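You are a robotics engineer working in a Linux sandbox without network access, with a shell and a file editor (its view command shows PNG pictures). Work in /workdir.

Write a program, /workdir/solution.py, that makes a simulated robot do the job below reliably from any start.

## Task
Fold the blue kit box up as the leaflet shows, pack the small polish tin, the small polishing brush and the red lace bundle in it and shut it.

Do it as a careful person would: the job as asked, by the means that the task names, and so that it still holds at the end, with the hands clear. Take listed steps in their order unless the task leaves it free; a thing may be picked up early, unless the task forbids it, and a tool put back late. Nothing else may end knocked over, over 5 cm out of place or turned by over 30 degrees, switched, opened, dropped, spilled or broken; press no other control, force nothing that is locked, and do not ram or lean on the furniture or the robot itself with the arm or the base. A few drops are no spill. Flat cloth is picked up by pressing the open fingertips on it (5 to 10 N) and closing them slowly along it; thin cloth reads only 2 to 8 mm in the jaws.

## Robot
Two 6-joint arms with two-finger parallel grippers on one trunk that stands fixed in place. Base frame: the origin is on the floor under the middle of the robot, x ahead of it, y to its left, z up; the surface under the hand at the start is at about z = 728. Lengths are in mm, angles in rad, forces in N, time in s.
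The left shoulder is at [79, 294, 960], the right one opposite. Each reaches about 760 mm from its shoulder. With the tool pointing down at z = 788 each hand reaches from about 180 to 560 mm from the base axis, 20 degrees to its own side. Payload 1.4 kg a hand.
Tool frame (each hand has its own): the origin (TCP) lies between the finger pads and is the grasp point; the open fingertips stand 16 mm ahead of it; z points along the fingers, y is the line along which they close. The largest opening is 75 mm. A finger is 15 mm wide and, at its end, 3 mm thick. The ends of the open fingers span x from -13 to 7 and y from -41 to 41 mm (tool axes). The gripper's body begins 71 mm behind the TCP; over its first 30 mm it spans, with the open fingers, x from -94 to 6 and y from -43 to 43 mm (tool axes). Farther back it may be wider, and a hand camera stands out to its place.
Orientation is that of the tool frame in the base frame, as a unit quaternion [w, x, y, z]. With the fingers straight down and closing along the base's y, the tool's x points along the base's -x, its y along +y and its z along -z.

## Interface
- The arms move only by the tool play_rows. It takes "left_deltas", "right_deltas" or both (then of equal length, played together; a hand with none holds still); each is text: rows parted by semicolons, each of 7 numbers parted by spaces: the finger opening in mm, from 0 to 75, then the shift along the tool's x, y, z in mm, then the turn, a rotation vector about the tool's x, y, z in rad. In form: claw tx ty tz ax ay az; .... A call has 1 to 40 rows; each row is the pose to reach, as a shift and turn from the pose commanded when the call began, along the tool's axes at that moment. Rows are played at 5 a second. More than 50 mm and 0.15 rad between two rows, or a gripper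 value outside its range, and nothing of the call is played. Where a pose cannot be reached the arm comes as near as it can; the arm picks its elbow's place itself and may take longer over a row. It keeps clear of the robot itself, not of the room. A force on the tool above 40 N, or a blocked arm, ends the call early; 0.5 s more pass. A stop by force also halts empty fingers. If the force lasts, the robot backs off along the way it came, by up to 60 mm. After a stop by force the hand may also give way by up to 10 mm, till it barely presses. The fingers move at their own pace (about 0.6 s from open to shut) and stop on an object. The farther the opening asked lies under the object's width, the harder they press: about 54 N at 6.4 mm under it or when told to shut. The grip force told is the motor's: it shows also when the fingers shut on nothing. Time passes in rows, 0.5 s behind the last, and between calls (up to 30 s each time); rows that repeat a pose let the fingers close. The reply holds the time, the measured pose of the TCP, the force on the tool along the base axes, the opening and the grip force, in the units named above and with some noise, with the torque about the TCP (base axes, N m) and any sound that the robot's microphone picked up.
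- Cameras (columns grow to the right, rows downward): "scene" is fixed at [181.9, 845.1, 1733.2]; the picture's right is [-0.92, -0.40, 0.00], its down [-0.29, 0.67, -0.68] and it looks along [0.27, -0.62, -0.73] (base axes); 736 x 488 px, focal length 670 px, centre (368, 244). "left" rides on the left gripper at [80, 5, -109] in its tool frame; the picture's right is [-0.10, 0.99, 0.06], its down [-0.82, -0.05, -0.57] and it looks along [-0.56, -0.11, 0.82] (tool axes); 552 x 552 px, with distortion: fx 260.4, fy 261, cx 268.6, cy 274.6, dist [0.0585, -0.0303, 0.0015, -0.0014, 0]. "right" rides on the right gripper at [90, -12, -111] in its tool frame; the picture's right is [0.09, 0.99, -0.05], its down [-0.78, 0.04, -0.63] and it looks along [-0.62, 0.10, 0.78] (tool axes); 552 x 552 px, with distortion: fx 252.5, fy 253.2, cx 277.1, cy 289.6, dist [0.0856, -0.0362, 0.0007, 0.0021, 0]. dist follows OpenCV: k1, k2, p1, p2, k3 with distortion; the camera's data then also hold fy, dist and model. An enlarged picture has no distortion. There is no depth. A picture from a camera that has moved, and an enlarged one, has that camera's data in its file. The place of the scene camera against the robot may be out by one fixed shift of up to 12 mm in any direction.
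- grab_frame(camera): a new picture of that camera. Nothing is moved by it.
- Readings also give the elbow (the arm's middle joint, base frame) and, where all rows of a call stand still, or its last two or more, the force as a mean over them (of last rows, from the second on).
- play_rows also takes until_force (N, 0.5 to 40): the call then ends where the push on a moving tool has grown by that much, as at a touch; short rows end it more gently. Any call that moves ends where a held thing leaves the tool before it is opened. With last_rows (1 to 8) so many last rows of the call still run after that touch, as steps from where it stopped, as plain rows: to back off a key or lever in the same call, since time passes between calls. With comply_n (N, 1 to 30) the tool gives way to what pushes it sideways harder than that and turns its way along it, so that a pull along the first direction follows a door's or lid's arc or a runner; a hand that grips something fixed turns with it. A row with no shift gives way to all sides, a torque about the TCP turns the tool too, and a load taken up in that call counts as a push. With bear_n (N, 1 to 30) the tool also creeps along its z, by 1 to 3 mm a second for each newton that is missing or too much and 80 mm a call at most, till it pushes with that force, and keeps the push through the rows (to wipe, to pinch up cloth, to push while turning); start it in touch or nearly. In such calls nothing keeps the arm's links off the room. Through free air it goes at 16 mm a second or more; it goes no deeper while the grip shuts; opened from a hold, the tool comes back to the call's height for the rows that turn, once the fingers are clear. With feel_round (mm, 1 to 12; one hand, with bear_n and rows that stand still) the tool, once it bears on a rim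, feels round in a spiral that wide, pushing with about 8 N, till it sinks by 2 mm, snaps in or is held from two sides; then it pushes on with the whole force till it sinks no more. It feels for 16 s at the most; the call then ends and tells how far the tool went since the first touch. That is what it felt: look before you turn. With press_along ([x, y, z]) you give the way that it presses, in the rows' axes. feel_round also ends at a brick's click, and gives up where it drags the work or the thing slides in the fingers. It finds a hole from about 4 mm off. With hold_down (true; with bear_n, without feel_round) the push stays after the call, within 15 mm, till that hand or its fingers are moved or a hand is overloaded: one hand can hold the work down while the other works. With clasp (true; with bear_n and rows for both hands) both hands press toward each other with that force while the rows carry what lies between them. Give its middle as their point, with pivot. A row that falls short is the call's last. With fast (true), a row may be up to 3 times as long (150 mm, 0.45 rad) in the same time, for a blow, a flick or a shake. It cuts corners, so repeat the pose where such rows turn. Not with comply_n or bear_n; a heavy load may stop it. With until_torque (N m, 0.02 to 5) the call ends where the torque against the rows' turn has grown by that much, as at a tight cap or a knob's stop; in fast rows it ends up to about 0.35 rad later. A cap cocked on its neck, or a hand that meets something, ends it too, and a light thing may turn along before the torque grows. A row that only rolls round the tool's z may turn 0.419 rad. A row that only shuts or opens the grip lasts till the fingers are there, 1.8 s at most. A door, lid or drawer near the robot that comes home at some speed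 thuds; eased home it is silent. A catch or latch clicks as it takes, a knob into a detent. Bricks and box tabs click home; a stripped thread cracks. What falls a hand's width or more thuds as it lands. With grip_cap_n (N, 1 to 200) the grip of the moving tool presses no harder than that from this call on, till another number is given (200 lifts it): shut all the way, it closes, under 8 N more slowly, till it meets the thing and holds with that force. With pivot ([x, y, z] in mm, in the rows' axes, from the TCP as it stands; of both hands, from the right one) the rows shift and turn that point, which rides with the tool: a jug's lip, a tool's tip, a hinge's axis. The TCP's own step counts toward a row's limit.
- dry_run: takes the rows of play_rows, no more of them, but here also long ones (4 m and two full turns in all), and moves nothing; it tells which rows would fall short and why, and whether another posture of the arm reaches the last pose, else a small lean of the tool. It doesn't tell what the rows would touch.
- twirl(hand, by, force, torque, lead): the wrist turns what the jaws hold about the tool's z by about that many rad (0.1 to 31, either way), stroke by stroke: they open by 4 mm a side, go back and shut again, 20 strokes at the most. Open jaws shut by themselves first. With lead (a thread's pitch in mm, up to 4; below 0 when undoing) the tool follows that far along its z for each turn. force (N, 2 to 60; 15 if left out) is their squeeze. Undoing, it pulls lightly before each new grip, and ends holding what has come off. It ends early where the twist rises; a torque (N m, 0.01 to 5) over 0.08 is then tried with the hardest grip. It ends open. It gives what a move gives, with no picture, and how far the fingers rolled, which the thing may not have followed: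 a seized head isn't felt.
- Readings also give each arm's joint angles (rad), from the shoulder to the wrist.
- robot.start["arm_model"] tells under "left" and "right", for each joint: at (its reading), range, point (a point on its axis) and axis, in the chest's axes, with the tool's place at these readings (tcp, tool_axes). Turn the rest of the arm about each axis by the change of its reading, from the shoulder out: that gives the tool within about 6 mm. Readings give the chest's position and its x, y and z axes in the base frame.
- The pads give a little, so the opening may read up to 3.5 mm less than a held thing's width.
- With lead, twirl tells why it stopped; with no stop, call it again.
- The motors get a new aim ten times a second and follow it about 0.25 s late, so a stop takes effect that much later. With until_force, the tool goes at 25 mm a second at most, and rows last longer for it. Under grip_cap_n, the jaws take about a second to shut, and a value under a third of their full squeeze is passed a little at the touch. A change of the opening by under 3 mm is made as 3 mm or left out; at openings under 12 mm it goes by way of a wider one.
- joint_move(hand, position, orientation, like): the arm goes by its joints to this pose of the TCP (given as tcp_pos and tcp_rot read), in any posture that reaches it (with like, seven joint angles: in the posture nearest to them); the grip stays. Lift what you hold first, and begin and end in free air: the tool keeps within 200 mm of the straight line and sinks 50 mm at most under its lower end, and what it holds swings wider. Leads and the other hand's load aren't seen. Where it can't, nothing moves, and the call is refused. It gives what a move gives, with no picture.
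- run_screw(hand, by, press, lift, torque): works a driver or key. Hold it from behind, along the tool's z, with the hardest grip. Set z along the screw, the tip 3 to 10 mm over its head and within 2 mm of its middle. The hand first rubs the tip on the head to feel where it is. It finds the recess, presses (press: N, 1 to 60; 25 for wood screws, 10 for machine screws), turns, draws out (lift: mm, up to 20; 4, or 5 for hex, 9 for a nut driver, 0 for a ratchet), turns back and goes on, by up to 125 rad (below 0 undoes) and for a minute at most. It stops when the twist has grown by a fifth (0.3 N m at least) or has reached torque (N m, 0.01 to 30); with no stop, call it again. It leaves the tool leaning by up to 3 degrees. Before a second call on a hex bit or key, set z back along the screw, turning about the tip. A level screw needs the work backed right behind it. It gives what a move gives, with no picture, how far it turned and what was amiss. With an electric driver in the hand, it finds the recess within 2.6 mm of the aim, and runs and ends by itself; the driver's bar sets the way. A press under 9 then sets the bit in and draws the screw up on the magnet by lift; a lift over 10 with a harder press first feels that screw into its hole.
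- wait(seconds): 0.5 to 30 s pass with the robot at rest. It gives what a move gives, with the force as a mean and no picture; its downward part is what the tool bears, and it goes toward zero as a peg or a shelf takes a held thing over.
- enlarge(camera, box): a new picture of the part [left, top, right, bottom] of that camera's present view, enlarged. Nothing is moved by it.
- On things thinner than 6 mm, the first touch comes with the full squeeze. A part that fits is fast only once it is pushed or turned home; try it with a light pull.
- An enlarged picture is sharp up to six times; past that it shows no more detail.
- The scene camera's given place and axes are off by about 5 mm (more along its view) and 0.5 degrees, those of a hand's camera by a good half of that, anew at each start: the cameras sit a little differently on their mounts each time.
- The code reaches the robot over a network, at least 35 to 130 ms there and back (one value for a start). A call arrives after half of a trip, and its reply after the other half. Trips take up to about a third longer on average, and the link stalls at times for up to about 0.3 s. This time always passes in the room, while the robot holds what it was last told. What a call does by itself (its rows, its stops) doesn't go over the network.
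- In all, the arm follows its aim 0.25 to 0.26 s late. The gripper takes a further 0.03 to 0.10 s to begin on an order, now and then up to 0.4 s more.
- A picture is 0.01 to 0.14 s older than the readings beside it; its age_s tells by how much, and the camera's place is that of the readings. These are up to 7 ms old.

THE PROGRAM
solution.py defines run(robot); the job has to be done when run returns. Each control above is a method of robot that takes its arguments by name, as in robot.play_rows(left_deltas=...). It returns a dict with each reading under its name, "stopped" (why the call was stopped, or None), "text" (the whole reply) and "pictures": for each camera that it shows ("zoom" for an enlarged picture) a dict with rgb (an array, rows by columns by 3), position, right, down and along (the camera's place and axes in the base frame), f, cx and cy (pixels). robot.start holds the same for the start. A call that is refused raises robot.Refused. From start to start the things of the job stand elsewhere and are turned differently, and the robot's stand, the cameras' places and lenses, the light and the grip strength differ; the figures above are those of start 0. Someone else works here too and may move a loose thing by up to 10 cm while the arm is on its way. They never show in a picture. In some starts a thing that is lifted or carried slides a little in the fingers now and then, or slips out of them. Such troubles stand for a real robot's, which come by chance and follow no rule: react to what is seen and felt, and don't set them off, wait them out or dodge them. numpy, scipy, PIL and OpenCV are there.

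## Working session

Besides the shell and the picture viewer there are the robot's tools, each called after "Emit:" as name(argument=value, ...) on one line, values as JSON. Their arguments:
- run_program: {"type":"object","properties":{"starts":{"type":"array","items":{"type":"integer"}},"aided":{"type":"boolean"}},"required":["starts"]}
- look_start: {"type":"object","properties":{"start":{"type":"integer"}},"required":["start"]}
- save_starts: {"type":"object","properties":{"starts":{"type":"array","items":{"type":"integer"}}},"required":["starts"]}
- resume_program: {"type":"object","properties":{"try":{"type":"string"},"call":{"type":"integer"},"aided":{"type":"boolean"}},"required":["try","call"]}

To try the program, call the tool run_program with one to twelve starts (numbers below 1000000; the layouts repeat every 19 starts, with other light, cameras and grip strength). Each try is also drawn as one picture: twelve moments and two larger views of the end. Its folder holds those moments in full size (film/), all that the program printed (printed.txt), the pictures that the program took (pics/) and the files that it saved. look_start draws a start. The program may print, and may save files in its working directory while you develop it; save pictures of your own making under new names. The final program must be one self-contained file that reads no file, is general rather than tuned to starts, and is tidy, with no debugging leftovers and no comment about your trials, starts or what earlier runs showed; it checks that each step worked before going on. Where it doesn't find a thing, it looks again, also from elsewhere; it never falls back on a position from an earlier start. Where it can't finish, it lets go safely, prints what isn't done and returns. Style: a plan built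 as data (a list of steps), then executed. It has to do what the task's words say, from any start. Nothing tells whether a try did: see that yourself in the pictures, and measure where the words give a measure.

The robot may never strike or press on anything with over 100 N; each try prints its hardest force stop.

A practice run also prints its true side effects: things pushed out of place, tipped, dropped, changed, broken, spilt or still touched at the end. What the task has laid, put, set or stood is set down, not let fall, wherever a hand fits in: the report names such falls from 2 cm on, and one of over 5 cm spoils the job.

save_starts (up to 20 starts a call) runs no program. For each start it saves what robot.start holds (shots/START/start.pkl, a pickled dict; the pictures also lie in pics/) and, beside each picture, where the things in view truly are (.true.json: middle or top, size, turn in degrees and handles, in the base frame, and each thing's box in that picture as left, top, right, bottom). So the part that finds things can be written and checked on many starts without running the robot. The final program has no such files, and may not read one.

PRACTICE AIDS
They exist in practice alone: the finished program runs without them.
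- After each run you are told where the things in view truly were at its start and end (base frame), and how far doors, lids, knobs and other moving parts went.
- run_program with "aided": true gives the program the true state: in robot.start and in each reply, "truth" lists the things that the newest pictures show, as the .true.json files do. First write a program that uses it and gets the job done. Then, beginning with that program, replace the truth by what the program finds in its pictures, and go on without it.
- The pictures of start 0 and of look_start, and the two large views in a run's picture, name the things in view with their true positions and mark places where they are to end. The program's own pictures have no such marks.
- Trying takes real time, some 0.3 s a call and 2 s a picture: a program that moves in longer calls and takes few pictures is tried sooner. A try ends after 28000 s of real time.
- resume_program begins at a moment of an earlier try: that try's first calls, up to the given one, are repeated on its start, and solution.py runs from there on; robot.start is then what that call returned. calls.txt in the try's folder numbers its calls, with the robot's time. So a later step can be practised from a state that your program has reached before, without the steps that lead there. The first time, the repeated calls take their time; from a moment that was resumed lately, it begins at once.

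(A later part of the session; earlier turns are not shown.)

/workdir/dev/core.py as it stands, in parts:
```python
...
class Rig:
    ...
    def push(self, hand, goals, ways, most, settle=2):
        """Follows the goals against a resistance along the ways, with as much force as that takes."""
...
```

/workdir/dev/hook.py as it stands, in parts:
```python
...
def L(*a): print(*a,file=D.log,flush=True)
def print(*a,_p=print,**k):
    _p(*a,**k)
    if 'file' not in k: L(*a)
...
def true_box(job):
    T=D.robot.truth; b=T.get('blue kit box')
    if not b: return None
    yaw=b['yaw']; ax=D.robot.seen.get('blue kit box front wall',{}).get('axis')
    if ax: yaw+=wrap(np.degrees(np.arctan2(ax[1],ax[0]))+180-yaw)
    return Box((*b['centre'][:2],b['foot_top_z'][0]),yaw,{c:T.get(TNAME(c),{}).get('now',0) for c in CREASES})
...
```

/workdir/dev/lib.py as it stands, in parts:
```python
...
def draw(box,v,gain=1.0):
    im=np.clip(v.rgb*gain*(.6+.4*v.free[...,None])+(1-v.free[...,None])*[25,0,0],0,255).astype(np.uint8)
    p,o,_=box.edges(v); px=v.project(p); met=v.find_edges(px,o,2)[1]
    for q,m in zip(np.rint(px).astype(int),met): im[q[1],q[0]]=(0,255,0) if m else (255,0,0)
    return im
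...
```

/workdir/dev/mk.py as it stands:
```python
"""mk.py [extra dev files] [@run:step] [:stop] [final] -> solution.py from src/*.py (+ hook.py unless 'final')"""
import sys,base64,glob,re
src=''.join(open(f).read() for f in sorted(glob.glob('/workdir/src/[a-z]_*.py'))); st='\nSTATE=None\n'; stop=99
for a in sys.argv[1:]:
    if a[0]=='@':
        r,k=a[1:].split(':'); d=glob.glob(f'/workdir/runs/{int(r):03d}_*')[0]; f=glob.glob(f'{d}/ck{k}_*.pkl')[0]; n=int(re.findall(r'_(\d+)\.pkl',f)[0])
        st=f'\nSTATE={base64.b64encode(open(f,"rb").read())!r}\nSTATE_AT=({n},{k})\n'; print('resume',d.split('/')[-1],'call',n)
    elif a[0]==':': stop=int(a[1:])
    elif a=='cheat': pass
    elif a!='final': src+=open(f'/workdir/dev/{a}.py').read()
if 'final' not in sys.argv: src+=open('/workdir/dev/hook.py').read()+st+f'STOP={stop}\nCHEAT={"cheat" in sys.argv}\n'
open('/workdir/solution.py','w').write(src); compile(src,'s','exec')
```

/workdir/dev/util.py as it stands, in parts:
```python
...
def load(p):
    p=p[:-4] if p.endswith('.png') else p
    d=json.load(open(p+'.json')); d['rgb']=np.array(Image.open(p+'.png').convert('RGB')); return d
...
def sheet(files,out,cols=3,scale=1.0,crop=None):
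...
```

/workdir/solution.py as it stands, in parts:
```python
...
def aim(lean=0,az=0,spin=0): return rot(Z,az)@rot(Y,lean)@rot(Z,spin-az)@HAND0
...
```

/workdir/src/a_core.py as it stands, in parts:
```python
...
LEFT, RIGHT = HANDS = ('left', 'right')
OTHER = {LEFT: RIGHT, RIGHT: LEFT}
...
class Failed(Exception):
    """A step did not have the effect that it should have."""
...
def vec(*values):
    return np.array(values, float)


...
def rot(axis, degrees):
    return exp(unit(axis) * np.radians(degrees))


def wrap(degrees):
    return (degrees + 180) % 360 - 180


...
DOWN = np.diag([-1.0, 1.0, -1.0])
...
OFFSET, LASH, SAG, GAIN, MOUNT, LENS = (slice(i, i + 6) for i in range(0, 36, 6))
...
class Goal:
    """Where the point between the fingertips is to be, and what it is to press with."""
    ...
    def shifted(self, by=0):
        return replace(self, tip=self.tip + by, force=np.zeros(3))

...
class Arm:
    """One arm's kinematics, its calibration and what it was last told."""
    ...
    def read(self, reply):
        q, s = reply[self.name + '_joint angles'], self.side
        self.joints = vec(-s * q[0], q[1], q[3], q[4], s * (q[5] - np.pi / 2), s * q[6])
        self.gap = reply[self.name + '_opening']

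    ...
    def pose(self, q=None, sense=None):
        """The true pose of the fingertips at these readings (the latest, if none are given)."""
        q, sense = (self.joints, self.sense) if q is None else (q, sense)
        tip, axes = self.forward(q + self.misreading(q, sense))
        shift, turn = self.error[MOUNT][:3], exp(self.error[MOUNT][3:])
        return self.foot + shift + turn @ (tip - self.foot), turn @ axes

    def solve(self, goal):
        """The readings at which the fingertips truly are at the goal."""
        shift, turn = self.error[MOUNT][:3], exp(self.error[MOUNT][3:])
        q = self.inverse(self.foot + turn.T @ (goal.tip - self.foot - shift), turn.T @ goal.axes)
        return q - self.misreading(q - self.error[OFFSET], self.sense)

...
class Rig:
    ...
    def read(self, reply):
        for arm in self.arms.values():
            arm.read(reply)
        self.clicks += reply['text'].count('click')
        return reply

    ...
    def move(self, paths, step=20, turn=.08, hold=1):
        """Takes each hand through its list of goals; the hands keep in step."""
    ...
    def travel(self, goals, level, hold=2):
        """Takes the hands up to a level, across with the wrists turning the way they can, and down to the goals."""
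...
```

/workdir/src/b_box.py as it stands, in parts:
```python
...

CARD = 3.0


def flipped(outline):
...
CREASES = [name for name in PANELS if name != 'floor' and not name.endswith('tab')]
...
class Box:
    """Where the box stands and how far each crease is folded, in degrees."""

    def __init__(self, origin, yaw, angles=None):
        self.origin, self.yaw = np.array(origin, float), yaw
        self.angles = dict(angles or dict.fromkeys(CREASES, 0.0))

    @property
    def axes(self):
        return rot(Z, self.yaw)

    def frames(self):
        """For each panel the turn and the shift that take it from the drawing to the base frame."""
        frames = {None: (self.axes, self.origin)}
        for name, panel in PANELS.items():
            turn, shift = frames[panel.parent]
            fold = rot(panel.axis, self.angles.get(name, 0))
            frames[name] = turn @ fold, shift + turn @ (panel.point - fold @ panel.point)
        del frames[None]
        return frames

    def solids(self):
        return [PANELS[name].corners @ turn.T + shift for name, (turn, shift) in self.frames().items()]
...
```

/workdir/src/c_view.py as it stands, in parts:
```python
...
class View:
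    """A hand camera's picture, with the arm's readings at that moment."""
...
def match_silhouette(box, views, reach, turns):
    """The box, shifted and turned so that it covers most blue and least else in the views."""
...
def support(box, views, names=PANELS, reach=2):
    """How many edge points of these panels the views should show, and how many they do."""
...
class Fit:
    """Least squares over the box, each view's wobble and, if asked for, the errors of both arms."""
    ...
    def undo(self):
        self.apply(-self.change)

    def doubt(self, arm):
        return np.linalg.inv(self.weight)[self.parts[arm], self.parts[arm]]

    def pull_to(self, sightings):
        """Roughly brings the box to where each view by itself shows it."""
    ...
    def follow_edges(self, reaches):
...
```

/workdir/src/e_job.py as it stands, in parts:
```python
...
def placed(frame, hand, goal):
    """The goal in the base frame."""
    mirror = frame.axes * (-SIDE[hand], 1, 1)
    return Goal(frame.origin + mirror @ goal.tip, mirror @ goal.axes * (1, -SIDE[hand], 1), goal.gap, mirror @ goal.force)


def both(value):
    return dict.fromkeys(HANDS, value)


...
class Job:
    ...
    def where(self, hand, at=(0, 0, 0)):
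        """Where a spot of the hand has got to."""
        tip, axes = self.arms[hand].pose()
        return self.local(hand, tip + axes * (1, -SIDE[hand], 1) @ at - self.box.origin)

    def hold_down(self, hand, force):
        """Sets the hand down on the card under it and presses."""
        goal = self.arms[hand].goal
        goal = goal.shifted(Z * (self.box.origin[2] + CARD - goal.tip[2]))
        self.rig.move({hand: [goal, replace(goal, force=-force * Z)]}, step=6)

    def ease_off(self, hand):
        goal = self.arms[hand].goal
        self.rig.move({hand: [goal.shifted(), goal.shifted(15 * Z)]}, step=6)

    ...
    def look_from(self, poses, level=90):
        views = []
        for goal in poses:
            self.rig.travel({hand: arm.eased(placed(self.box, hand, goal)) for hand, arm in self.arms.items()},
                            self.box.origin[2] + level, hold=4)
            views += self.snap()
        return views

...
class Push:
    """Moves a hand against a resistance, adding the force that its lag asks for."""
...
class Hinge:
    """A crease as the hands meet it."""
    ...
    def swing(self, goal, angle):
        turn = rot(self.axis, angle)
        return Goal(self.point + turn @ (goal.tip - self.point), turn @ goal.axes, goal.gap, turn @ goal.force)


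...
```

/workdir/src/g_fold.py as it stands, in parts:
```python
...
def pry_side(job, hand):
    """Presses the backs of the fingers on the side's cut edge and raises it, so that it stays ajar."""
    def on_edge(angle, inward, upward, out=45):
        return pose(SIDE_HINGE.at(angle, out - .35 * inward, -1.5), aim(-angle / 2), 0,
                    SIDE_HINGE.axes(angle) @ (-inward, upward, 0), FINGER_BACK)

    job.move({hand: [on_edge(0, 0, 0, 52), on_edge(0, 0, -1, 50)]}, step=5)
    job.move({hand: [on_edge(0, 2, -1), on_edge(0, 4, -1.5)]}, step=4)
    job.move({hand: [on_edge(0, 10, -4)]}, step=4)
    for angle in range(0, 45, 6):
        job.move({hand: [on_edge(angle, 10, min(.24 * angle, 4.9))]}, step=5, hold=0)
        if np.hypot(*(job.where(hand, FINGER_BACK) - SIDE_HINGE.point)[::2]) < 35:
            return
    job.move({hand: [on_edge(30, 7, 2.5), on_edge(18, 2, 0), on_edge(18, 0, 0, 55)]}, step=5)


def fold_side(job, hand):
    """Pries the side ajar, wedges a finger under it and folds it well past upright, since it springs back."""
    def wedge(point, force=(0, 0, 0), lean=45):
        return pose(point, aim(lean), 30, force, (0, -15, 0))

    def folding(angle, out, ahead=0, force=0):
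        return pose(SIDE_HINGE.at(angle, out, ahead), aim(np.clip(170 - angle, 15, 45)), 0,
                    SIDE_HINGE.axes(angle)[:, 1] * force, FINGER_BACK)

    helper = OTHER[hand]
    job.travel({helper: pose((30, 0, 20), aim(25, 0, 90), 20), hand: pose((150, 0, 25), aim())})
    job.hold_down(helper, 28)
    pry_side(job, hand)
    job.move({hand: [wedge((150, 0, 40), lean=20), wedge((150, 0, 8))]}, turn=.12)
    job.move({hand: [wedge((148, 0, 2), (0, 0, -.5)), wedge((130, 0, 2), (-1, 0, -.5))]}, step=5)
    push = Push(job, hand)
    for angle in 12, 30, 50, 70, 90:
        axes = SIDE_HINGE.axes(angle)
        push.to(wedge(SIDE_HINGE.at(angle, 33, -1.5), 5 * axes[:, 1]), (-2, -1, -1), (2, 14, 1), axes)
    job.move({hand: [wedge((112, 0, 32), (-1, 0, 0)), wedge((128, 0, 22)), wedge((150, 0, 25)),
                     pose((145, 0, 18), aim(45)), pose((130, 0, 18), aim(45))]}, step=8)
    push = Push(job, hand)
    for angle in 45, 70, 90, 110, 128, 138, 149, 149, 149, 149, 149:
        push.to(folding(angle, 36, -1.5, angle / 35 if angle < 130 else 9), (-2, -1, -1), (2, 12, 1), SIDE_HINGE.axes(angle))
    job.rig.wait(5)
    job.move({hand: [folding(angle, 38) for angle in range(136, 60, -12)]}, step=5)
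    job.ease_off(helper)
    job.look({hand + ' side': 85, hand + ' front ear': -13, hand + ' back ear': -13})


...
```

```bash
cd /workdir && cat >> src/c_view.py <<'E'


def fit_blank(guess, views, doubts, z_spread):
    """Fits the flat blank, which lies near the guess, together with the errors of the arms."""
    sightings = {view: match_silhouette(guess, [view], 60, range(-12, 13, 3)) for view in views}
    sightings = {view: box for view, (box, area) in sightings.items() if area > 9000}
    fit = Fit(guess, list(sightings), [300, 300, z_spread, 60] + [.01] * len(CREASES), doubts)
    if sightings:
        fit.pull_to(sightings)
        fit.follow_edges((16, 12, 8, 5, 3, 3))
    return fit


def find_blank(views, doubts, z):
    """The fit of the flat blank, wherever and whichever way round it lies."""
    first = match_silhouette(Box((420, 0, z), 0), views, 320, range(0, 360, 6))[0]
    second = match_silhouette(first.with_middle(first.middle, first.yaw + 180), views, 60, range(-12, 13, 6))[0]
    merits = []
    for guess in first, second:
        fit = fit_blank(guess, views, doubts, 8)
        merits.append(support(guess, views)[1])
        fit.undo()
    if max(merits) < 200:
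        raise Failed('the flat box is not seen')
    return fit_blank((first, second)[np.argmax(merits)], views, doubts, 8)


def refit_box(box, views, expected):
    box = Box(box.origin, box.yaw, {**box.angles, **expected})
    Fit(box, views, [4, 4, .3, 2] + [10 if crease in expected else 3 for crease in CREASES]).follow_edges((10, 7, 5, 3, 3))
    return box
E
python3 - <<'E'
s=open('/workdir/src/b_box.py').read()
s=s.replace('''    def frames(self):''','''    @property
    def middle(self):
        return self.origin + self.axes @ BLANK_MIDDLE

    def with_middle(self, middle, yaw):
        return Box(middle - rot(Z, yaw) @ BLANK_MIDDLE, wrap(yaw), self.angles)

    def frames(self):''')
s=s.replace("CARD = 3.0\n","CARD = 3.0\nBLANK_MIDDLE = vec(0, 54, 0)\n")
open('/workdir/src/b_box.py','w').write(s)
E
cat > src/f_prepare.py <<'E'


# ------------------------------------------------------------ getting ready

TABLE_FRAME = Box((0, 0, 730), -90)
SURVEY = [pose((130, 380, 180), aim(0, 0, -20)), pose((340, 300, 200), aim()), pose((420, 440, 200), aim(0, 0, 90)),
          pose((420, 560, 190), aim(15, -90, 90)), pose((180, 560, 190), aim(15, -90, 90)), pose((180, 440, 200), aim(0, 0, 90))]
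GAUGING = [pose((130, 0, 120), aim(0, 0, 20)), pose((130, -40, 60), aim(10, 0, 90)), pose((90, 0, 60), aim(45, 20, 20)),
           pose((100, 150, 60), aim(45, -30, 70)), pose((100, 40, 100), aim(35, -50, 40)), pose((90, 30, 50), aim(20, -40, -10))]


def survey(job):
    job.box = TABLE_FRAME
    views = job.look_from(SURVEY)
    fit = find_blank(views, job.doubts, job.box.origin[2])
    job.box, job.doubts = fit.box, {arm: fit.doubt(arm) for arm in job.doubts}
    job.stations['flat'] = Box((400, 20, job.box.origin[2]), -90)


def gauge(job):
    """Learns from pictures of the blank where the hands truly are at the box."""
    views = job.look_from(GAUGING, 50)
    fit = fit_blank(job.box, views, job.doubts, 3)
    job.box, job.doubts = fit.box, {arm: fit.doubt(arm) for arm in job.doubts}


def drag(job, hand, end, turn, force=12):
    """Presses the open fingertips on the middle of the blank and slides and turns it."""
    arm, start = job.arms[hand], job.box.middle + CARD * Z
    end = vec(*end[:2], start[2])
    heading = np.degrees(np.arctan2(*((start + end) / 2 - arm.foot)[1::-1]))
    way = [Goal(start + (end - start) * share, rot(Z, heading + turn * (share - .5)) @ DOWN, 75) for share in np.linspace(0, 1, 9)]
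    job.rig.travel({hand: way[0].shifted(15 * Z), OTHER[hand]: placed(TABLE_FRAME, OTHER[hand], SURVEY[1])}, start[2] + 90)
    job.hold_down(hand, force)
    for goal in way:
        job.rig.move({hand: [replace(goal, force=-force * Z)]}, step=8, turn=.06)
    job.ease_off(hand)


def bring_blank(job):
    station = job.stations['flat']
    for _ in range(2):
        drag(job, LEFT if job.box.middle[1] > 0 else RIGHT, station.middle, wrap(station.yaw - job.box.yaw))
        job.box = Box(station.origin, station.yaw)
        views = job.look_from([LOOKOUT])
        job.box = fit_blank(match_silhouette(job.box, views, 200, range(-90, 91, 6))[0], views, job.doubts, 1).box
E
cat > src/z_plan.py <<'E'


# ----------------------------------------------------------------- the plan

@dataclass
class Step:
    name: str
    action: callable
    arguments: tuple = ()
    tries: int = 1


PLAN = [
    Step('look over the table', survey),
    Step('bring the flat box in front of the robot', bring_blank),
    Step('gauge the hands against the box', gauge),
    *[Step(f'fold the {hand} side up', fold_side, (hand,)) for hand in (RIGHT, LEFT)],
    *[Step(f'fold the {hand} {end} ear in', fold_ear, (hand, end)) for hand in (RIGHT, LEFT) for end in ('front', 'back')],
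    Step('loosen the back wall', start_back_wall),
    Step('loosen the front wall', start_front_wall),
    Step('roll the front wall over and lock it', lock_front_wall, (RIGHT,)),
    Step('loosen the lid wings', start_wings),
    *[Step(f'fold the {hand} lid wing in', fold_wing, (hand,)) for hand in (RIGHT, LEFT)],
    Step('raise the back wall and fold the flap in', raise_back_and_fold_flap, (RIGHT,)),
    Step('shut the lid', shut_lid, (RIGHT,)),
]


def attempt(job, step):
    for _ in range(step.tries):
        try:
            step.action(job, *step.arguments)
            return True
        except (Failed, job.rig.robot.Refused) as trouble:
            print(f'{step.name}: {trouble}')
    return False


def execute(job, steps):
    for index, step in enumerate(steps):
        if not attempt(job, step):
            print('Not done:', '; '.join(left.name for left in steps[index:]))
            return


def run(robot):
    execute(Job(robot), PLAN)
E
python3 dev/mk.py cheat
```

```text
(no output)
```

Emit:
run_program(starts=[9], aided=true)

```text
start 9: the program ran to its end; ended at 239 s after 135 calls; force stops 0; side effects: none; picture: runs/052_start9/film.png
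truly, at the start (base frame, mm): blue kit box middle [394.0, -9.0, 735.0], turned -107.0 degrees; small polish tin middle [369.0, 278.0, 743.0], turned -141.0 degrees; blue kit box inside top [396.0, -10.0, 737.0], turned -107.0 degrees; small polishing brush middle [382.0, -306.0, 745.0], turned -98.0 degrees; red lace bundle middle [341.0, 197.0, 743.0], turned -164.0 degrees; blue kit box right front ear middle [272.0, -97.0, 735.0], turned to -0.0 degrees (shut 90.0, open 0.0); blue kit box right side middle [360.0, -123.0, 735.0], turned to 0.0 degrees (shut 90.0, open 0.0); blue kit box left front ear middle [340.0, 131.0, 735.0], turned to -0.0 degrees (shut 90.0, open 0.0); blue kit box left side middle [428.0, 105.0, 735.0], turned to 0.0 degrees (shut 90.0, open 0.0); blue kit box front wall middle [309.0, 16.0, 735.0], turned to -0.0 degrees (shut 90.0, open 0.0); blue kit box wall top middle [284.0, 24.0, 735.0], turned to -0.0 degrees (shut 90.0, open 0.0); blue kit box right back ear middle [445.0, -149.0, 735.0], turned to 0.0 degrees (shut 90.0, open 0.0); blue kit box inner wall middle [259.0, 31.0, 735.0], turned to -0.0 degrees (shut 90.0, open 0.0); blue kit box back wall middle [480.0, -35.0, 735.0], turned to -0.0 degrees (shut 90.0, open 0.0); blue kit box left back ear middle [513.0, 79.0, 735.0], turned to 0.0 degrees (shut 90.0, open 0.0); blue kit box right lid wing middle [531.0, -164.0, 735.0], turned to 0.0 degrees (shut 90.0, open 0.0)
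truly, at the end (base frame, mm): blue kit box middle [377.0, -5.0, 736.0], turned -105.0 degrees; small polish tin middle [369.0, 278.0, 743.0], turned -141.0 degrees; blue kit box inside top [379.0, -6.0, 737.0], turned -105.0 degrees; small polishing brush middle [382.0, -306.0, 745.0], turned -98.0 degrees; red lace bundle middle [341.0, 197.0, 743.0], turned -164.0 degrees; blue kit box right front ear middle [257.0, -96.0, 736.0], turned to 0.0 degrees (shut 90.0, open 0.0); blue kit box left side middle [409.0, 109.0, 737.0], turned to 2.7 degrees (shut 90.0, open 0.0); blue kit box left front ear middle [320.0, 134.0, 737.0], turned to 0.0 degrees (shut 90.0, open 0.0); blue kit box left back ear middle [494.0, 86.0, 737.0], turned to 0.0 degrees (shut 90.0, open 0.0); blue kit box front wall middle [291.0, 18.0, 736.0], turned to 0.0 degrees (shut 90.0, open 0.0); blue kit box right side middle [346.0, -120.0, 736.0], turned to 0.3 degrees (shut 90.0, open 0.0); blue kit box back wall middle [463.0, -29.0, 736.0], turned to 0.0 degrees (shut 90.0, open 0.0); blue kit box wall top middle [266.0, 25.0, 736.0], turned to -0.0 degrees (shut 90.0, open 0.0); blue kit box inner wall middle [242.0, 32.0, 736.0], turned to -0.0 degrees (shut 90.0, open 0.0); blue kit box left lid wing middle [576.0, 53.0, 736.0], turned to 0.0 degrees (shut 90.0, open 0.0); blue kit box lid middle [544.0, -51.0, 736.0], turned to -0.0 degrees (shut 90.0, open 0.0)
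truly, parts that move: blue kit box right front ear turns from 90 (shut) to 0 (open) degrees: -0 at the start, -0 to -0 on the way, 0 at the end; blue kit box right side turns from 90 (shut) to 0 (open) degrees: 0 at the start, 0 to 4.4 on the way, 0.3 at the end; blue kit box left front ear turns from 90 (shut) to 0 (open) degrees: -0 at the start, -0 to -0 on the way, 0 at the end; blue kit box left side turns from 90 (shut) to 0 (open) degrees: 0 at the start, 0 to 16.7 on the way, 2.7 at the end; blue kit box front wall turns from 90 (shut) to 0 (open) degrees: -0 at the start, -0 to -0 on the way, 0 at the end; blue kit box wall top turns from 90 (shut) to 0 (open) degrees: -0 at the start, -0 to -0 on the way, -0 at the end; blue kit box right back ear turns from 90 (shut) to 0 (open) degrees: 0 at the start, 0 to 0.1 on the way, 0.1 at the end; blue kit box inner wall turns from 90 (shut) to 0 (open) degrees: -0 at the start, -0 to -0 on the way, -0 at the end
fold the right front ear in: a move was cut short (right hand out of reach, approached as far as the arm can: row 23 (row 23: the arm would meet the robot's body; short by 9.0 mm and 0.0 rad))
Not done: fold the right front ear in; fold the right back ear in; fold the left front ear in; fold the left back ear in; loosen the back wall; loosen the front wall; roll the front wall over and lock it; loosen the lid wings; fold the right lid wing in; fold the left lid wing in; raise the back wall and fold the flap in; shut the lid
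```

```bash
cd /workdir && cut -c1-170 runs/052_start9/log.txt | head -62
```

```text
## 0 look over the table t=0 cpu 0
    1 travel  l(130,382,179 lag 0,-2,1 g0.0) r(129,382,178 lag 1,-2,2 g0.0) box394,-9,-106.8
    4 travel  l(342,298,201 lag -2,2,-1 g0.0) r(341,300,201 lag -1,0,-1 g0.0)
    7 travel  l(420,441,199 lag 0,-1,1 g0.0) r(420,441,201 lag 0,-1,-1 g0.0)
    10 travel  l(420,562,190 lag 0,-2,0 g0.0) r(419,561,191 lag 1,-1,-1 g0.0)
    13 travel  l(177,560,194 lag 3,0,-4 g0.0) r(177,558,191 lag 3,2,-1 g0.0)
    16 travel  l(180,441,199 lag 0,-1,1 g0.0) r(180,440,199 lag 0,0,1 g0.0)
  fit end [394.  -9. 734.] -107.0 err [-3.9 -1.2  0.4] 0.2 
## 1 bring the flat box in front of the robot t=22 cpu 7
    19 travel  r(-2,54,17 lag 2,0,1 g75.0) l(309,-186,196 lag 0,-2,-1 g0.0)
    20 hold_down  r(0,52,-3 lag 0,2,6 F 0,0,-12 g75.0)
    21 drag  r(0,52,-3 lag 0,2,6 F 0,0,-12 g75.0)
    22 drag  r(-1,52,-3 lag -5,2,6 F 0,0,-12 g75.0)
    23 drag  r(-3,53,-2 lag -9,1,5 F 0,0,-12 g74.8)
    24 drag  r(-4,54,-3 lag -13,-1,6 F 0,0,-12 g74.8)
    25 drag  r(-6,55,-3 lag -17,-2,6 F 0,0,-12 g74.8) !!rJ3+0.03
    26 drag  r(-7,54,-4 lag -23,-1,7 F 0,0,-12 g74.6) !!rJ3+0.15
    27 drag  r(-8,55,-3 lag -27,-2,6 F 0,0,-12 g74.6) !!rJ3+0.15
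    28 drag  r(-9,55,-3 lag -32,-3,6 F 0,0,-12 g74.4) !!rJ3+0.15
    29 drag  r(-11,56,-3 lag -37,-4,6 F 0,0,-12 g74.4) !!rJ3+0.15
    30 ease_off  r(-8,26,4 lag -40,27,14 g75.0) box381,-6,-105.7 !!rJ3+0.15
    31 travel  l(131,-14,115 lag 4,-1,0 g0.0) r(135,-14,113 lag 0,-1,2 g0.0) !!rJ3+0.15
    34 travel  r(-1,54,20 lag 1,0,-2 g75.0) l(314,-169,198 lag -2,1,-2 g0.0)
    35 hold_down  r(0,52,-1 lag 0,2,4 F 0,0,-12 g74.8)
    36 drag  r(0,52,-1 lag 0,2,4 F 0,0,-12 g74.8)
    37 drag  r(0,53,-2 lag -5,3,5 F 0,0,-12 g74.8)
    38 drag  r(-1,53,-2 lag -10,4,5 F 0,0,-12 g74.8)
    39 drag  r(-3,55,-2 lag -14,4,5 F 0,0,-12 g74.8)
    40 drag  r(-4,55,-2 lag -19,6,5 F 0,0,-12 g74.8)
    41 drag  r(-5,55,-3 lag -24,7,6 F 0,0,-12 g74.8) !!rJ3+0.15
    42 drag  r(-5,56,-3 lag -29,8,6 F 0,0,-12 g74.8) !!rJ3+0.15
    43 drag  r(-7,56,-3 lag -34,10,6 F 0,0,-12 g74.8) !!rJ3+0.15
    44 drag  r(-8,57,-4 lag -38,10,7 F 0,0,-12 g74.8) !!rJ3+0.15
    45 ease_off  r(-6,39,0 lag -40,28,18 g75.0) box377,-5,-105.7 !!rJ3+0.15
    46 travel  l(135,-15,115 lag 0,0,0 g0.0) r(136,-15,113 lag -1,0,2 g0.0) !!rJ3+0.15
  fit end [377.  -5. 734.] -105.7 err [-3.9 -0.9  0.4] 0.2 
## 2 gauge the hands against the box t=76 cpu 9
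    49 travel  l(128,0,121 lag 2,0,-1 g0.0) r(130,0,119 lag 0,0,1 g0.0)
    52 travel  l(131,-40,59 lag -1,0,1 g0.0) r(130,-39,61 lag 0,-1,-1 g0.0)
    55 travel  l(91,3,61 lag -1,-3,-1 g0.0) r(92,1,60 lag -2,-1,0 g0.0)
    58 travel  l(100,148,54 lag 0,2,6 g0.0) r(100,150,60 lag 0,0,0 g0.0)
    61 travel  l(99,42,101 lag 1,-2,-1 g0.0) r(100,41,101 lag 0,-1,-1 g0.0)
    64 travel  l(90,31,51 lag 0,-1,-1 g0.0) r(91,29,50 lag -1,1,0 g0.0)
  fit end [377.  -5. 734.] -105.7 err [-3.8 -1.1  0.5] 0.2 
## 3 fold the right side up t=100 cpu 11
    67 travel  l(31,-1,19 lag -1,1,1 g20.0) r(151,-1,24 lag -1,1,1 g0.0)
    68 hold_down  l(35,-7,-5 lag -5,7,8 F 0,0,-28 g20.0)
    69 pry_side  r(150,-1,-1 lag -2,1,1 F 0,0,-1 g0.0)
    70 pry_side  r(142,2,0 lag 0,-2,0 F -4,0,-2 g0.0)
    71 pry_side  r(140,3,1 lag 0,-3,-1 F -10,0,-4 g0.0)
    72 pry_side  r(139,2,1 lag 0,-2,-1 F -10,0,0 g0.0)
    73 pry_side  r(139,2,4 lag 0,-2,0 F -10,0,0 g0.0) rs=4
    74 pry_side  r(76,21,20 lag 63,-21,-11 F -10,0,1 g0.0) rs=0
    75 fold_side  r(142,-2,15 lag -2,2,3 g29.9)
    76 fold_side  r(128,0,12 lag -9,0,1 F -1,0,0 g30.1)
    77 fold_side  r(108,5,32 lag 10,-5,-15 F -1,0,5 g29.9)
    78 fold_side  r(104,7,40 lag 11,-7,-13 F -1,0,3 g29.9)
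    79 fold_side  r(104,2,43 lag 4,-2,-6 F 0,0,1 g29.9)
    80 fold_side  r(98,-3,43 lag 1,3,0 F 0,0,0 g29.9)
    81 fold_side  r(86,1,48 lag 2,-1,-2 F 0,0,1 g29.9)
    82 fold_side  r(130,2,19 lag 0,-2,-1 g0.0)
    83 fold_side  r(121,6,30 lag 3,-6,-5 F -1,0,1 g0.0)
```

```bash
cd /workdir/dev && cat >> lib.py <<'E'
from PIL import Image
import io,zlib
def rundir(r): return glob.glob(f'/workdir/runs/{int(r):03d}_*')[0]
def run_shots(r): return pickle.load(open(rundir(r)+'/shots.pkl','rb'))
S0=pickle.load(open('/workdir/shots/0/start.pkl','rb'))
def run_views(r,calls,arms=None,errors=True):
    S=run_shots(r); arms=arms or {h:Arm(h,S0) for h in HANDS}; out=[]; F=sorted(glob.glob(rundir(r)+'/pics/*.png'),key=lambda f:int(f.split('/')[-1].split('_')[0]))
    for n in calls:
        h,pic,st,T,seen,k,box=S[n]
        for g,a in arms.items():
            a.joints,a.sense,a.gap,e=st[g]
            if errors: a.error=e
        f=[f for f in F if f.endswith(h+'.png') and np.abs(vec(*json.load(open(f[:-4]+'.json'))['position'])-pic['position']).max()<.051]
        f=min(f,key=lambda f:abs(int(f.split('/')[-1].split('_')[0])-n))
        v=View(dict(pic,rgb=np.array(Image.open(f).convert('RGB'))),arms[h],arms[OTHER[h]]); v.T,v.seen,v.box,v.n,v.file=T,seen,box and Box(*box),n,f; out.append(v)
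    return arms,out
def step_calls(r,k): return [n for n,s in run_shots(r).items() if s[5]==k]
class U(pickle.Unpickler):
    def persistent_load(s,k): return None if k=='robot' else globals()[k]
def ck(r,k): return U(io.BytesIO(zlib.decompress(open(glob.glob(f'{rundir(r)}/ck{k}_*.pkl')[0],'rb').read()))).load()
E
cat > t9.py <<'E'
from lib import *
r=52
arms,views=run_views(r,step_calls(r,2)); job=ck(r,2); box=views[0].box
doubts={arms[a.name]:d for a,d in job.doubts.items()}
fit=fit_blank(box,views,doubts,3); print(len(fit.views),support(box,views))
C=np.linalg.inv(fit.weight)
for h,a in arms.items():
    print(h,a.error[LENS][:3],np.sqrt(np.diag(fit.doubt(a)))[LENS][:3],a.error[OFFSET]*1e3)
    for g in pose((141,0,0),aim()),pose((30,0,3),aim(25,0,90)),pose((100,180,30),aim(60)):
        q=a.solve(placed(box,h,g)); J=np.zeros((3,len(C))); p0=a.pose(q,a.sense)[0]
        for i in range(30): a.error[i]+=1e-4; J[:,fit.parts[a].start+i]=(a.pose(q,a.sense)[0]-p0)/1e-4; a.error[i]-=1e-4
        J[:,:3]=-np.eye(3); J[:,3]=-np.radians(np.cross(Z,p0-box.origin)); print('  ',np.sqrt(np.diag(J@C@J.T)))
print(np.array([v.wobble*[1,1,1,1e3,1e3,1e3] for v in views]))
sheet([draw(box,v) for v in views],'/tmp/s.png',4,.7)
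E
python3 t9.py; sed -n '63,100p' ../runs/052_start9/log.txt | grep -E 'hold|pry' | cut -c1-150
```

```text
12 (2234, np.int64(2002))
left [-3.3 -1.1  2.6] [0.7 0.8 1.2] [ -2.3  -4.1  10.6  -7.  -25.8 -46.8]
   [0.8 0.7 1.3]
   [0.8 0.9 1.3]
   [1.5 1.2 2.1]
right [ 0.5 -2.1  0.1] [0.7 0.8 1.2] [  5.7  -4.7   4.   11.7 -16.5 -26.7]
   [0.8 0.7 1.2]
   [0.8 0.9 1.2]
   [1.1 1.2 1.7]
[[ 0.   0.   0.  -0.4 -0.1 -0. ]
 [-0.  -0.   0.   0.   0.   0. ]
 [ 0.   0.1 -0.1  1.   0.   0.2]
 [ 0.  -0.  -0.  -0.7 -0.4 -0.4]
 [-0.  -0.2  0.1 -1.  -0.1 -0.1]
 [-0.   0.1  0.1  0.4  0.1 -0.1]
 [-0.   0.  -0.1  1.  -0.8 -0.3]
 [ 0.  -0.1 -0.  -1.  -0.7 -0.1]
 [ 0.  -0.1  0.   0.4 -0.5  0.1]
 [-0.   0.  -0.  -0.   0.2  0.4]
 [-0.   0.1 -0.   0.3  0.1  0.2]
 [-0.   0.1 -0.   0.3  0.3  0.1]]
    101 hold_down  r(39,-6,-5 lag -9,6,8 F 0,0,-28 g20.0)
    102 pry_side  l(149,0,-1 lag -1,0,1 F 0,0,-1 g0.0)
    103 pry_side  l(141,-1,-2 lag 1,1,2 F -4,0,-2 g0.0)
    104 pry_side  l(138,-1,-2 lag 2,1,2 F -10,0,-4 g0.0)
    105 pry_side  l(137,0,-1 lag 2,0,1 F -10,0,0 g0.0)
    106 pry_side  l(137,1,2 lag 2,-1,3 F -10,0,0 g0.0) ls=3
    107 pry_side  l(137,0,6 lag 2,0,3 F -10,0,1 g0.0) ls=9
    108 pry_side  l(135,0,12 lag 3,0,1 F -11,0,1 g0.0) ls=17
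    109 pry_side  l(75,6,18 lag 62,-6,0 F -11,0,0 g0.0) ls=1
```

View /tmp/s.png

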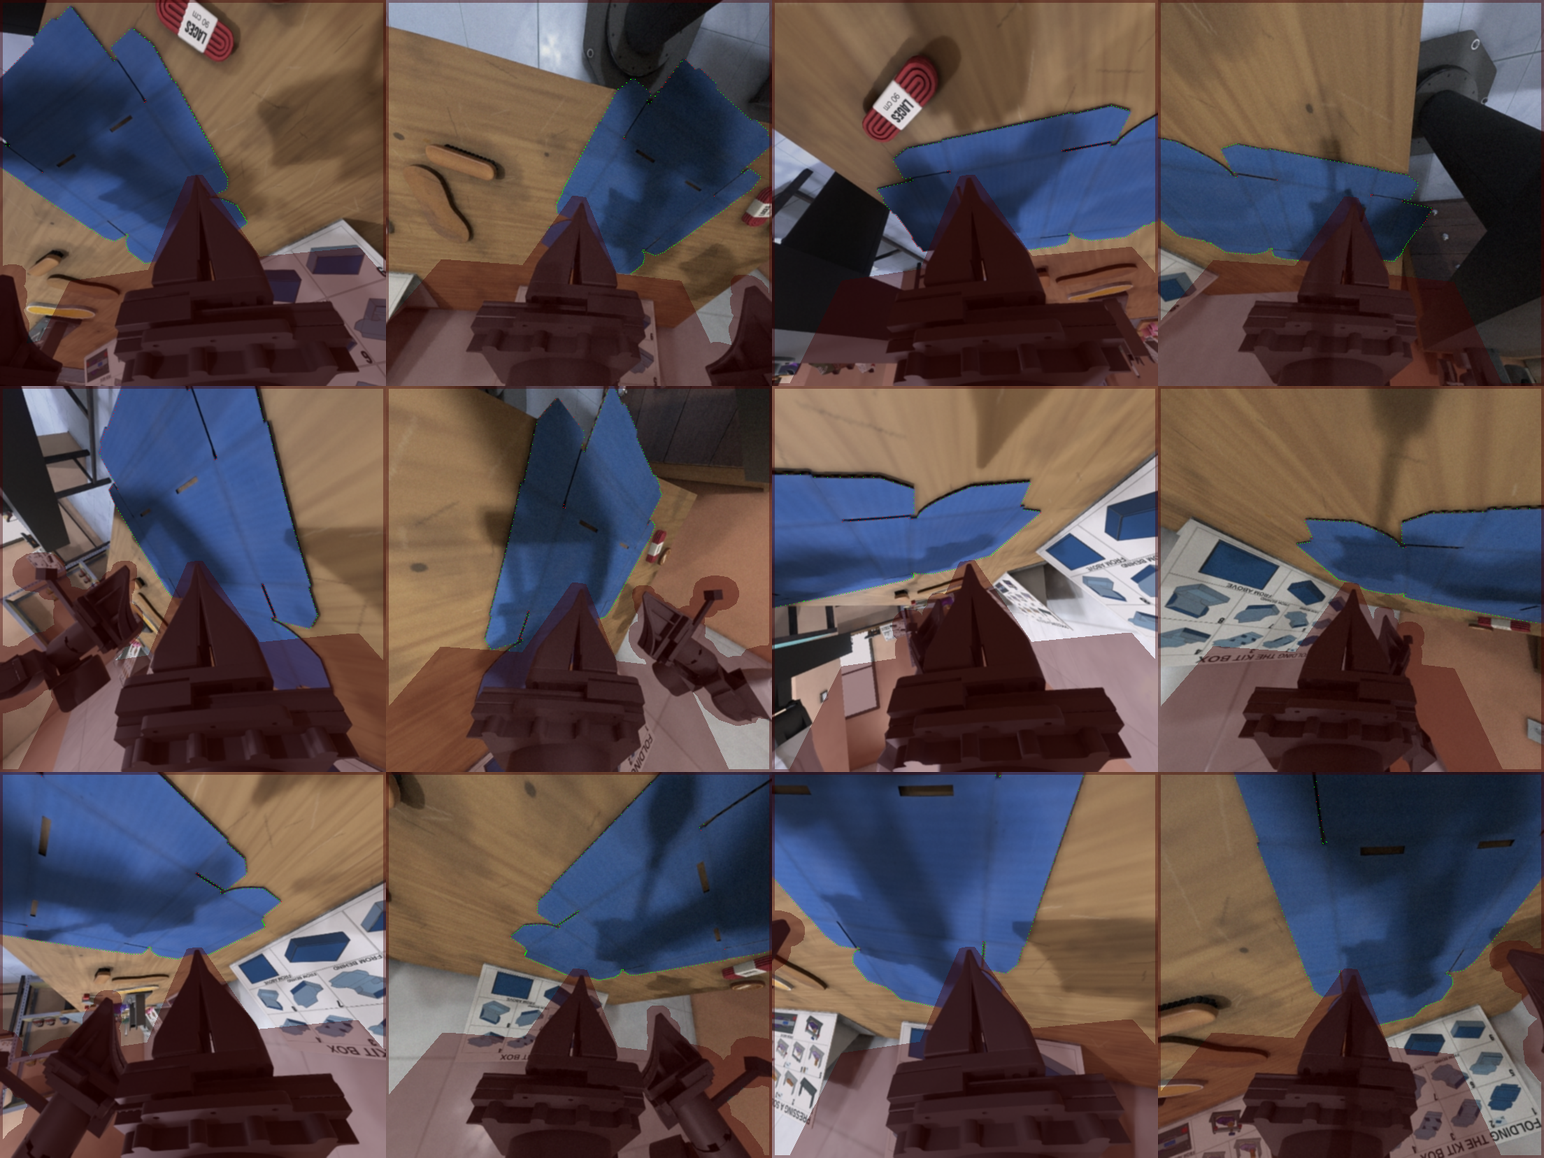

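```bash
cd /workdir && cat > dev/e1.py <<'E'

def exp_touch(job):
    job.travel(both(pose((120,0,15),aim())))
    for f in 0,2,4,8,16,4: job.move(both([pose((120,0,0),aim(),0,-f*Z)]),step=5,hold=3); L('touch',f,[job.where(h) for h in HANDS])
    job.move(both([pose((120,0,0),aim()),pose((120,0,30),aim())]))
def exp_drag(job,N):
    h=RIGHT; R=aim(0,0,90)
    job.travel({h:pose((119,0,15),R,60),LEFT:LOOKOUT}); job.hold_down(h,N)
    for f in np.arange(.3,1.15,.1):
        p=job.where(h); job.move({h:[pose((p[0]-1.5,0,3),R,60,(-f*N,0,-N))]},hold=2); L('mu',f,true_box(job).origin)
        if p[0]<105: break
    job.ease_off(h)
    views = job.look_from([LOOKOUT])
    job.box = fit_blank(match_silhouette(job.box, views, 200, range(-90, 91, 6))[0], views, job.doubts, 1).box
def exp_turn(job,N,turn):
    h=RIGHT; R=aim(0,0,90); H=Hinge((0,54,0),Z,X)
    job.travel({h:pose((119,0,15),R,75),LEFT:pose((250,0,150),aim())}); job.hold_down(h,N); push=Push(job,h)
    for a in [*np.linspace(0,turn,7)[1:],turn,turn]:
        push.to(H.swing(pose((119,0,3),R,75,-N*Z),a),(-N,-N,-N),(N,N,-N))
    job.ease_off(h)
    views = job.look_from([LOOKOUT])
    job.box = fit_blank(match_silhouette(job.box, views, 200, range(-90, 91, 6))[0], views, job.doubts, 1).box
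PLAN[3:3]=[Step('touch',exp_touch),Step('drag',exp_drag,(8,)),Step('turn',exp_turn,(6,16))]
E
python3 - <<'E'
s=open('/workdir/src/g_fold.py').read()
a=s.index("    job.move({hand: [on_edge(0, 0, 0, 52)"); b=s.index("def fold_side")
s=s[:a]+'''    job.move({hand: [on_edge(0, 0, 0, 52), on_edge(0, 0, -3, 50)]}, step=5)
    job.move({hand: [on_edge(0, 4, -3), on_edge(0, 10, -4)]}, step=4, hold=2)
    job.move({hand: [on_edge(angle, 10, min(.24 * angle, 4.9)) for angle in range(0, 45, 7)]}, step=8, hold=0)
    for _ in range(3):
        if np.hypot(*(job.where(hand, FINGER_BACK) - SIDE_HINGE.point)[::2]) < 35:
            return
        job.move({hand: [on_edge(42, 10, 4.9)]}, hold=0)
    job.move({hand: [on_edge(30, 7, 2.5), on_edge(18, 2, 0), on_edge(18, 0, 0, 55)]}, step=5)


'''+s[b:]
open('/workdir/src/g_fold.py','w').write(s)
E
python3 dev/mk.py cheat e1 @52:3 :8
```

```text
resume 052_start9 call 66
```

Emit:
resume_program(try="052_start9", call=66, aided=true)

```text
start 9: the program ran to its end; ended at 299 s after 101 calls; force stops 0; side effects: none; picture: runs/053_start9/film.png
truly, at the start (base frame, mm): blue kit box middle [394.0, -9.0, 735.0], turned -107.0 degrees; small polish tin middle [369.0, 278.0, 743.0], turned -141.0 degrees; blue kit box inside top [396.0, -10.0, 737.0], turned -107.0 degrees; small polishing brush middle [382.0, -306.0, 745.0], turned -98.0 degrees; red lace bundle middle [341.0, 197.0, 743.0], turned -164.0 degrees; blue kit box right front ear middle [272.0, -97.0, 735.0], turned to -0.0 degrees (shut 90.0, open 0.0); blue kit box right side middle [360.0, -123.0, 735.0], turned to 0.0 degrees (shut 90.0, open 0.0); blue kit box left front ear middle [340.0, 131.0, 735.0], turned to -0.0 degrees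 (shut 90.0, open 0.0); blue kit box left side middle [428.0, 105.0, 735.0], turned to 0.0 degrees (shut 90.0, open 0.0); blue kit box front wall middle [309.0, 16.0, 735.0], turned to -0.0 degrees (shut 90.0, open 0.0); blue kit box wall top middle [284.0, 24.0, 735.0], turned to -0.0 degrees (shut 90.0, open 0.0); blue kit box right back ear middle [445.0, -149.0, 735.0], turned to 0.0 degrees (shut 90.0, open 0.0); blue kit box inner wall middle [259.0, 31.0, 735.0], turned to -0.0 degrees (shut 90.0, open 0.0); blue kit box back wall middle [480.0, -35.0, 735.0], turned to -0.0 degrees (shut 90.0, open 0.0); blue kit box left back ear middle [513.0, 79.0, 735.0], turned to 0.0 degrees (shut 90.0, open 0.0); blue kit box right lid wing middle [531.0, -164.0, 735.0], turned to 0.0 degrees (shut 90.0, open 0.0)
truly, at the end (base frame, mm): blue kit box middle [400.0, 5.0, 736.0], turned -100.0 degrees; small polish tin middle [369.0, 278.0, 743.0], turned -141.0 degrees; blue kit box inside top [401.0, 5.0, 737.0], turned -100.0 degrees; small polishing brush middle [382.0, -306.0, 745.0], turned -98.0 degrees; red lace bundle middle [341.0, 199.0, 743.0], turned -168.0 degrees; blue kit box right side middle [383.0, -91.0, 758.0], turned to 86.1 degrees (shut 90.0, open 0.0); blue kit box left side middle [417.0, 102.0, 758.0], turned to 85.0 degrees (shut 90.0, open 0.0); blue kit box right front ear middle [292.0, -81.0, 758.0], turned to -11.3 degrees (shut 90.0, open 0.0); blue kit box left front ear middle [327.0, 122.0, 758.0], turned to -8.1 degrees (shut 90.0, open 0.0); blue kit box right back ear middle [469.0, -111.0, 758.0], turned to -11.3 degrees (shut 90.0, open 0.0); blue kit box left back ear middle [504.0, 90.0, 758.0], turned to -8.1 degrees (shut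 90.0, open 0.0); blue kit box front wall middle [312.0, 21.0, 736.0], turned to 0.0 degrees (shut 90.0, open 0.0); blue kit box wall top middle [286.0, 25.0, 736.0], turned to -0.0 degrees (shut 90.0, open 0.0); blue kit box back wall middle [488.0, -10.0, 736.0], turned to 0.0 degrees (shut 90.0, open 0.0); blue kit box inner wall middle [261.0, 30.0, 736.0], turned to -0.0 degrees (shut 90.0, open 0.0); blue kit box right lid wing middle [554.0, -132.0, 736.0], turned to 0.0 degrees (shut 90.0, open 0.0)
truly, parts that move: blue kit box right front ear turns from 90 (shut) to 0 (open) degrees: -0 at the start, -25.2 to -0 on the way, -11.3 at the end; blue kit box right side turns from 90 (shut) to 0 (open) degrees: 0 at the start, 0 to 145.1 on the way, 86.1 at the end; blue kit box left front ear turns from 90 (shut) to 0 (open) degrees: -0 at the start, -20.4 to -0 on the way, -8.1 at the end; blue kit box left side turns from 90 (shut) to 0 (open) degrees: 0 at the start, 0 to 143.4 on the way, 85 at the end; blue kit box front wall turns from 90 (shut) to 0 (open) degrees: -0 at the start, -0 to -0 on the way, 0 at the end; blue kit box wall top turns from 90 (shut) to 0 (open) degrees: -0 at the start, -0 to -0 on the way, -0 at the end; blue kit box right back ear turns from 90 (shut) to 0 (open) degrees: 0 at the start, -25.2 to 0.1 on the way, -11.3 at the end; blue kit box inner wall turns from 90 (shut) to 0 (open) degrees: -0 at the start, -0 to -0 on the way, -0 at the end
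```

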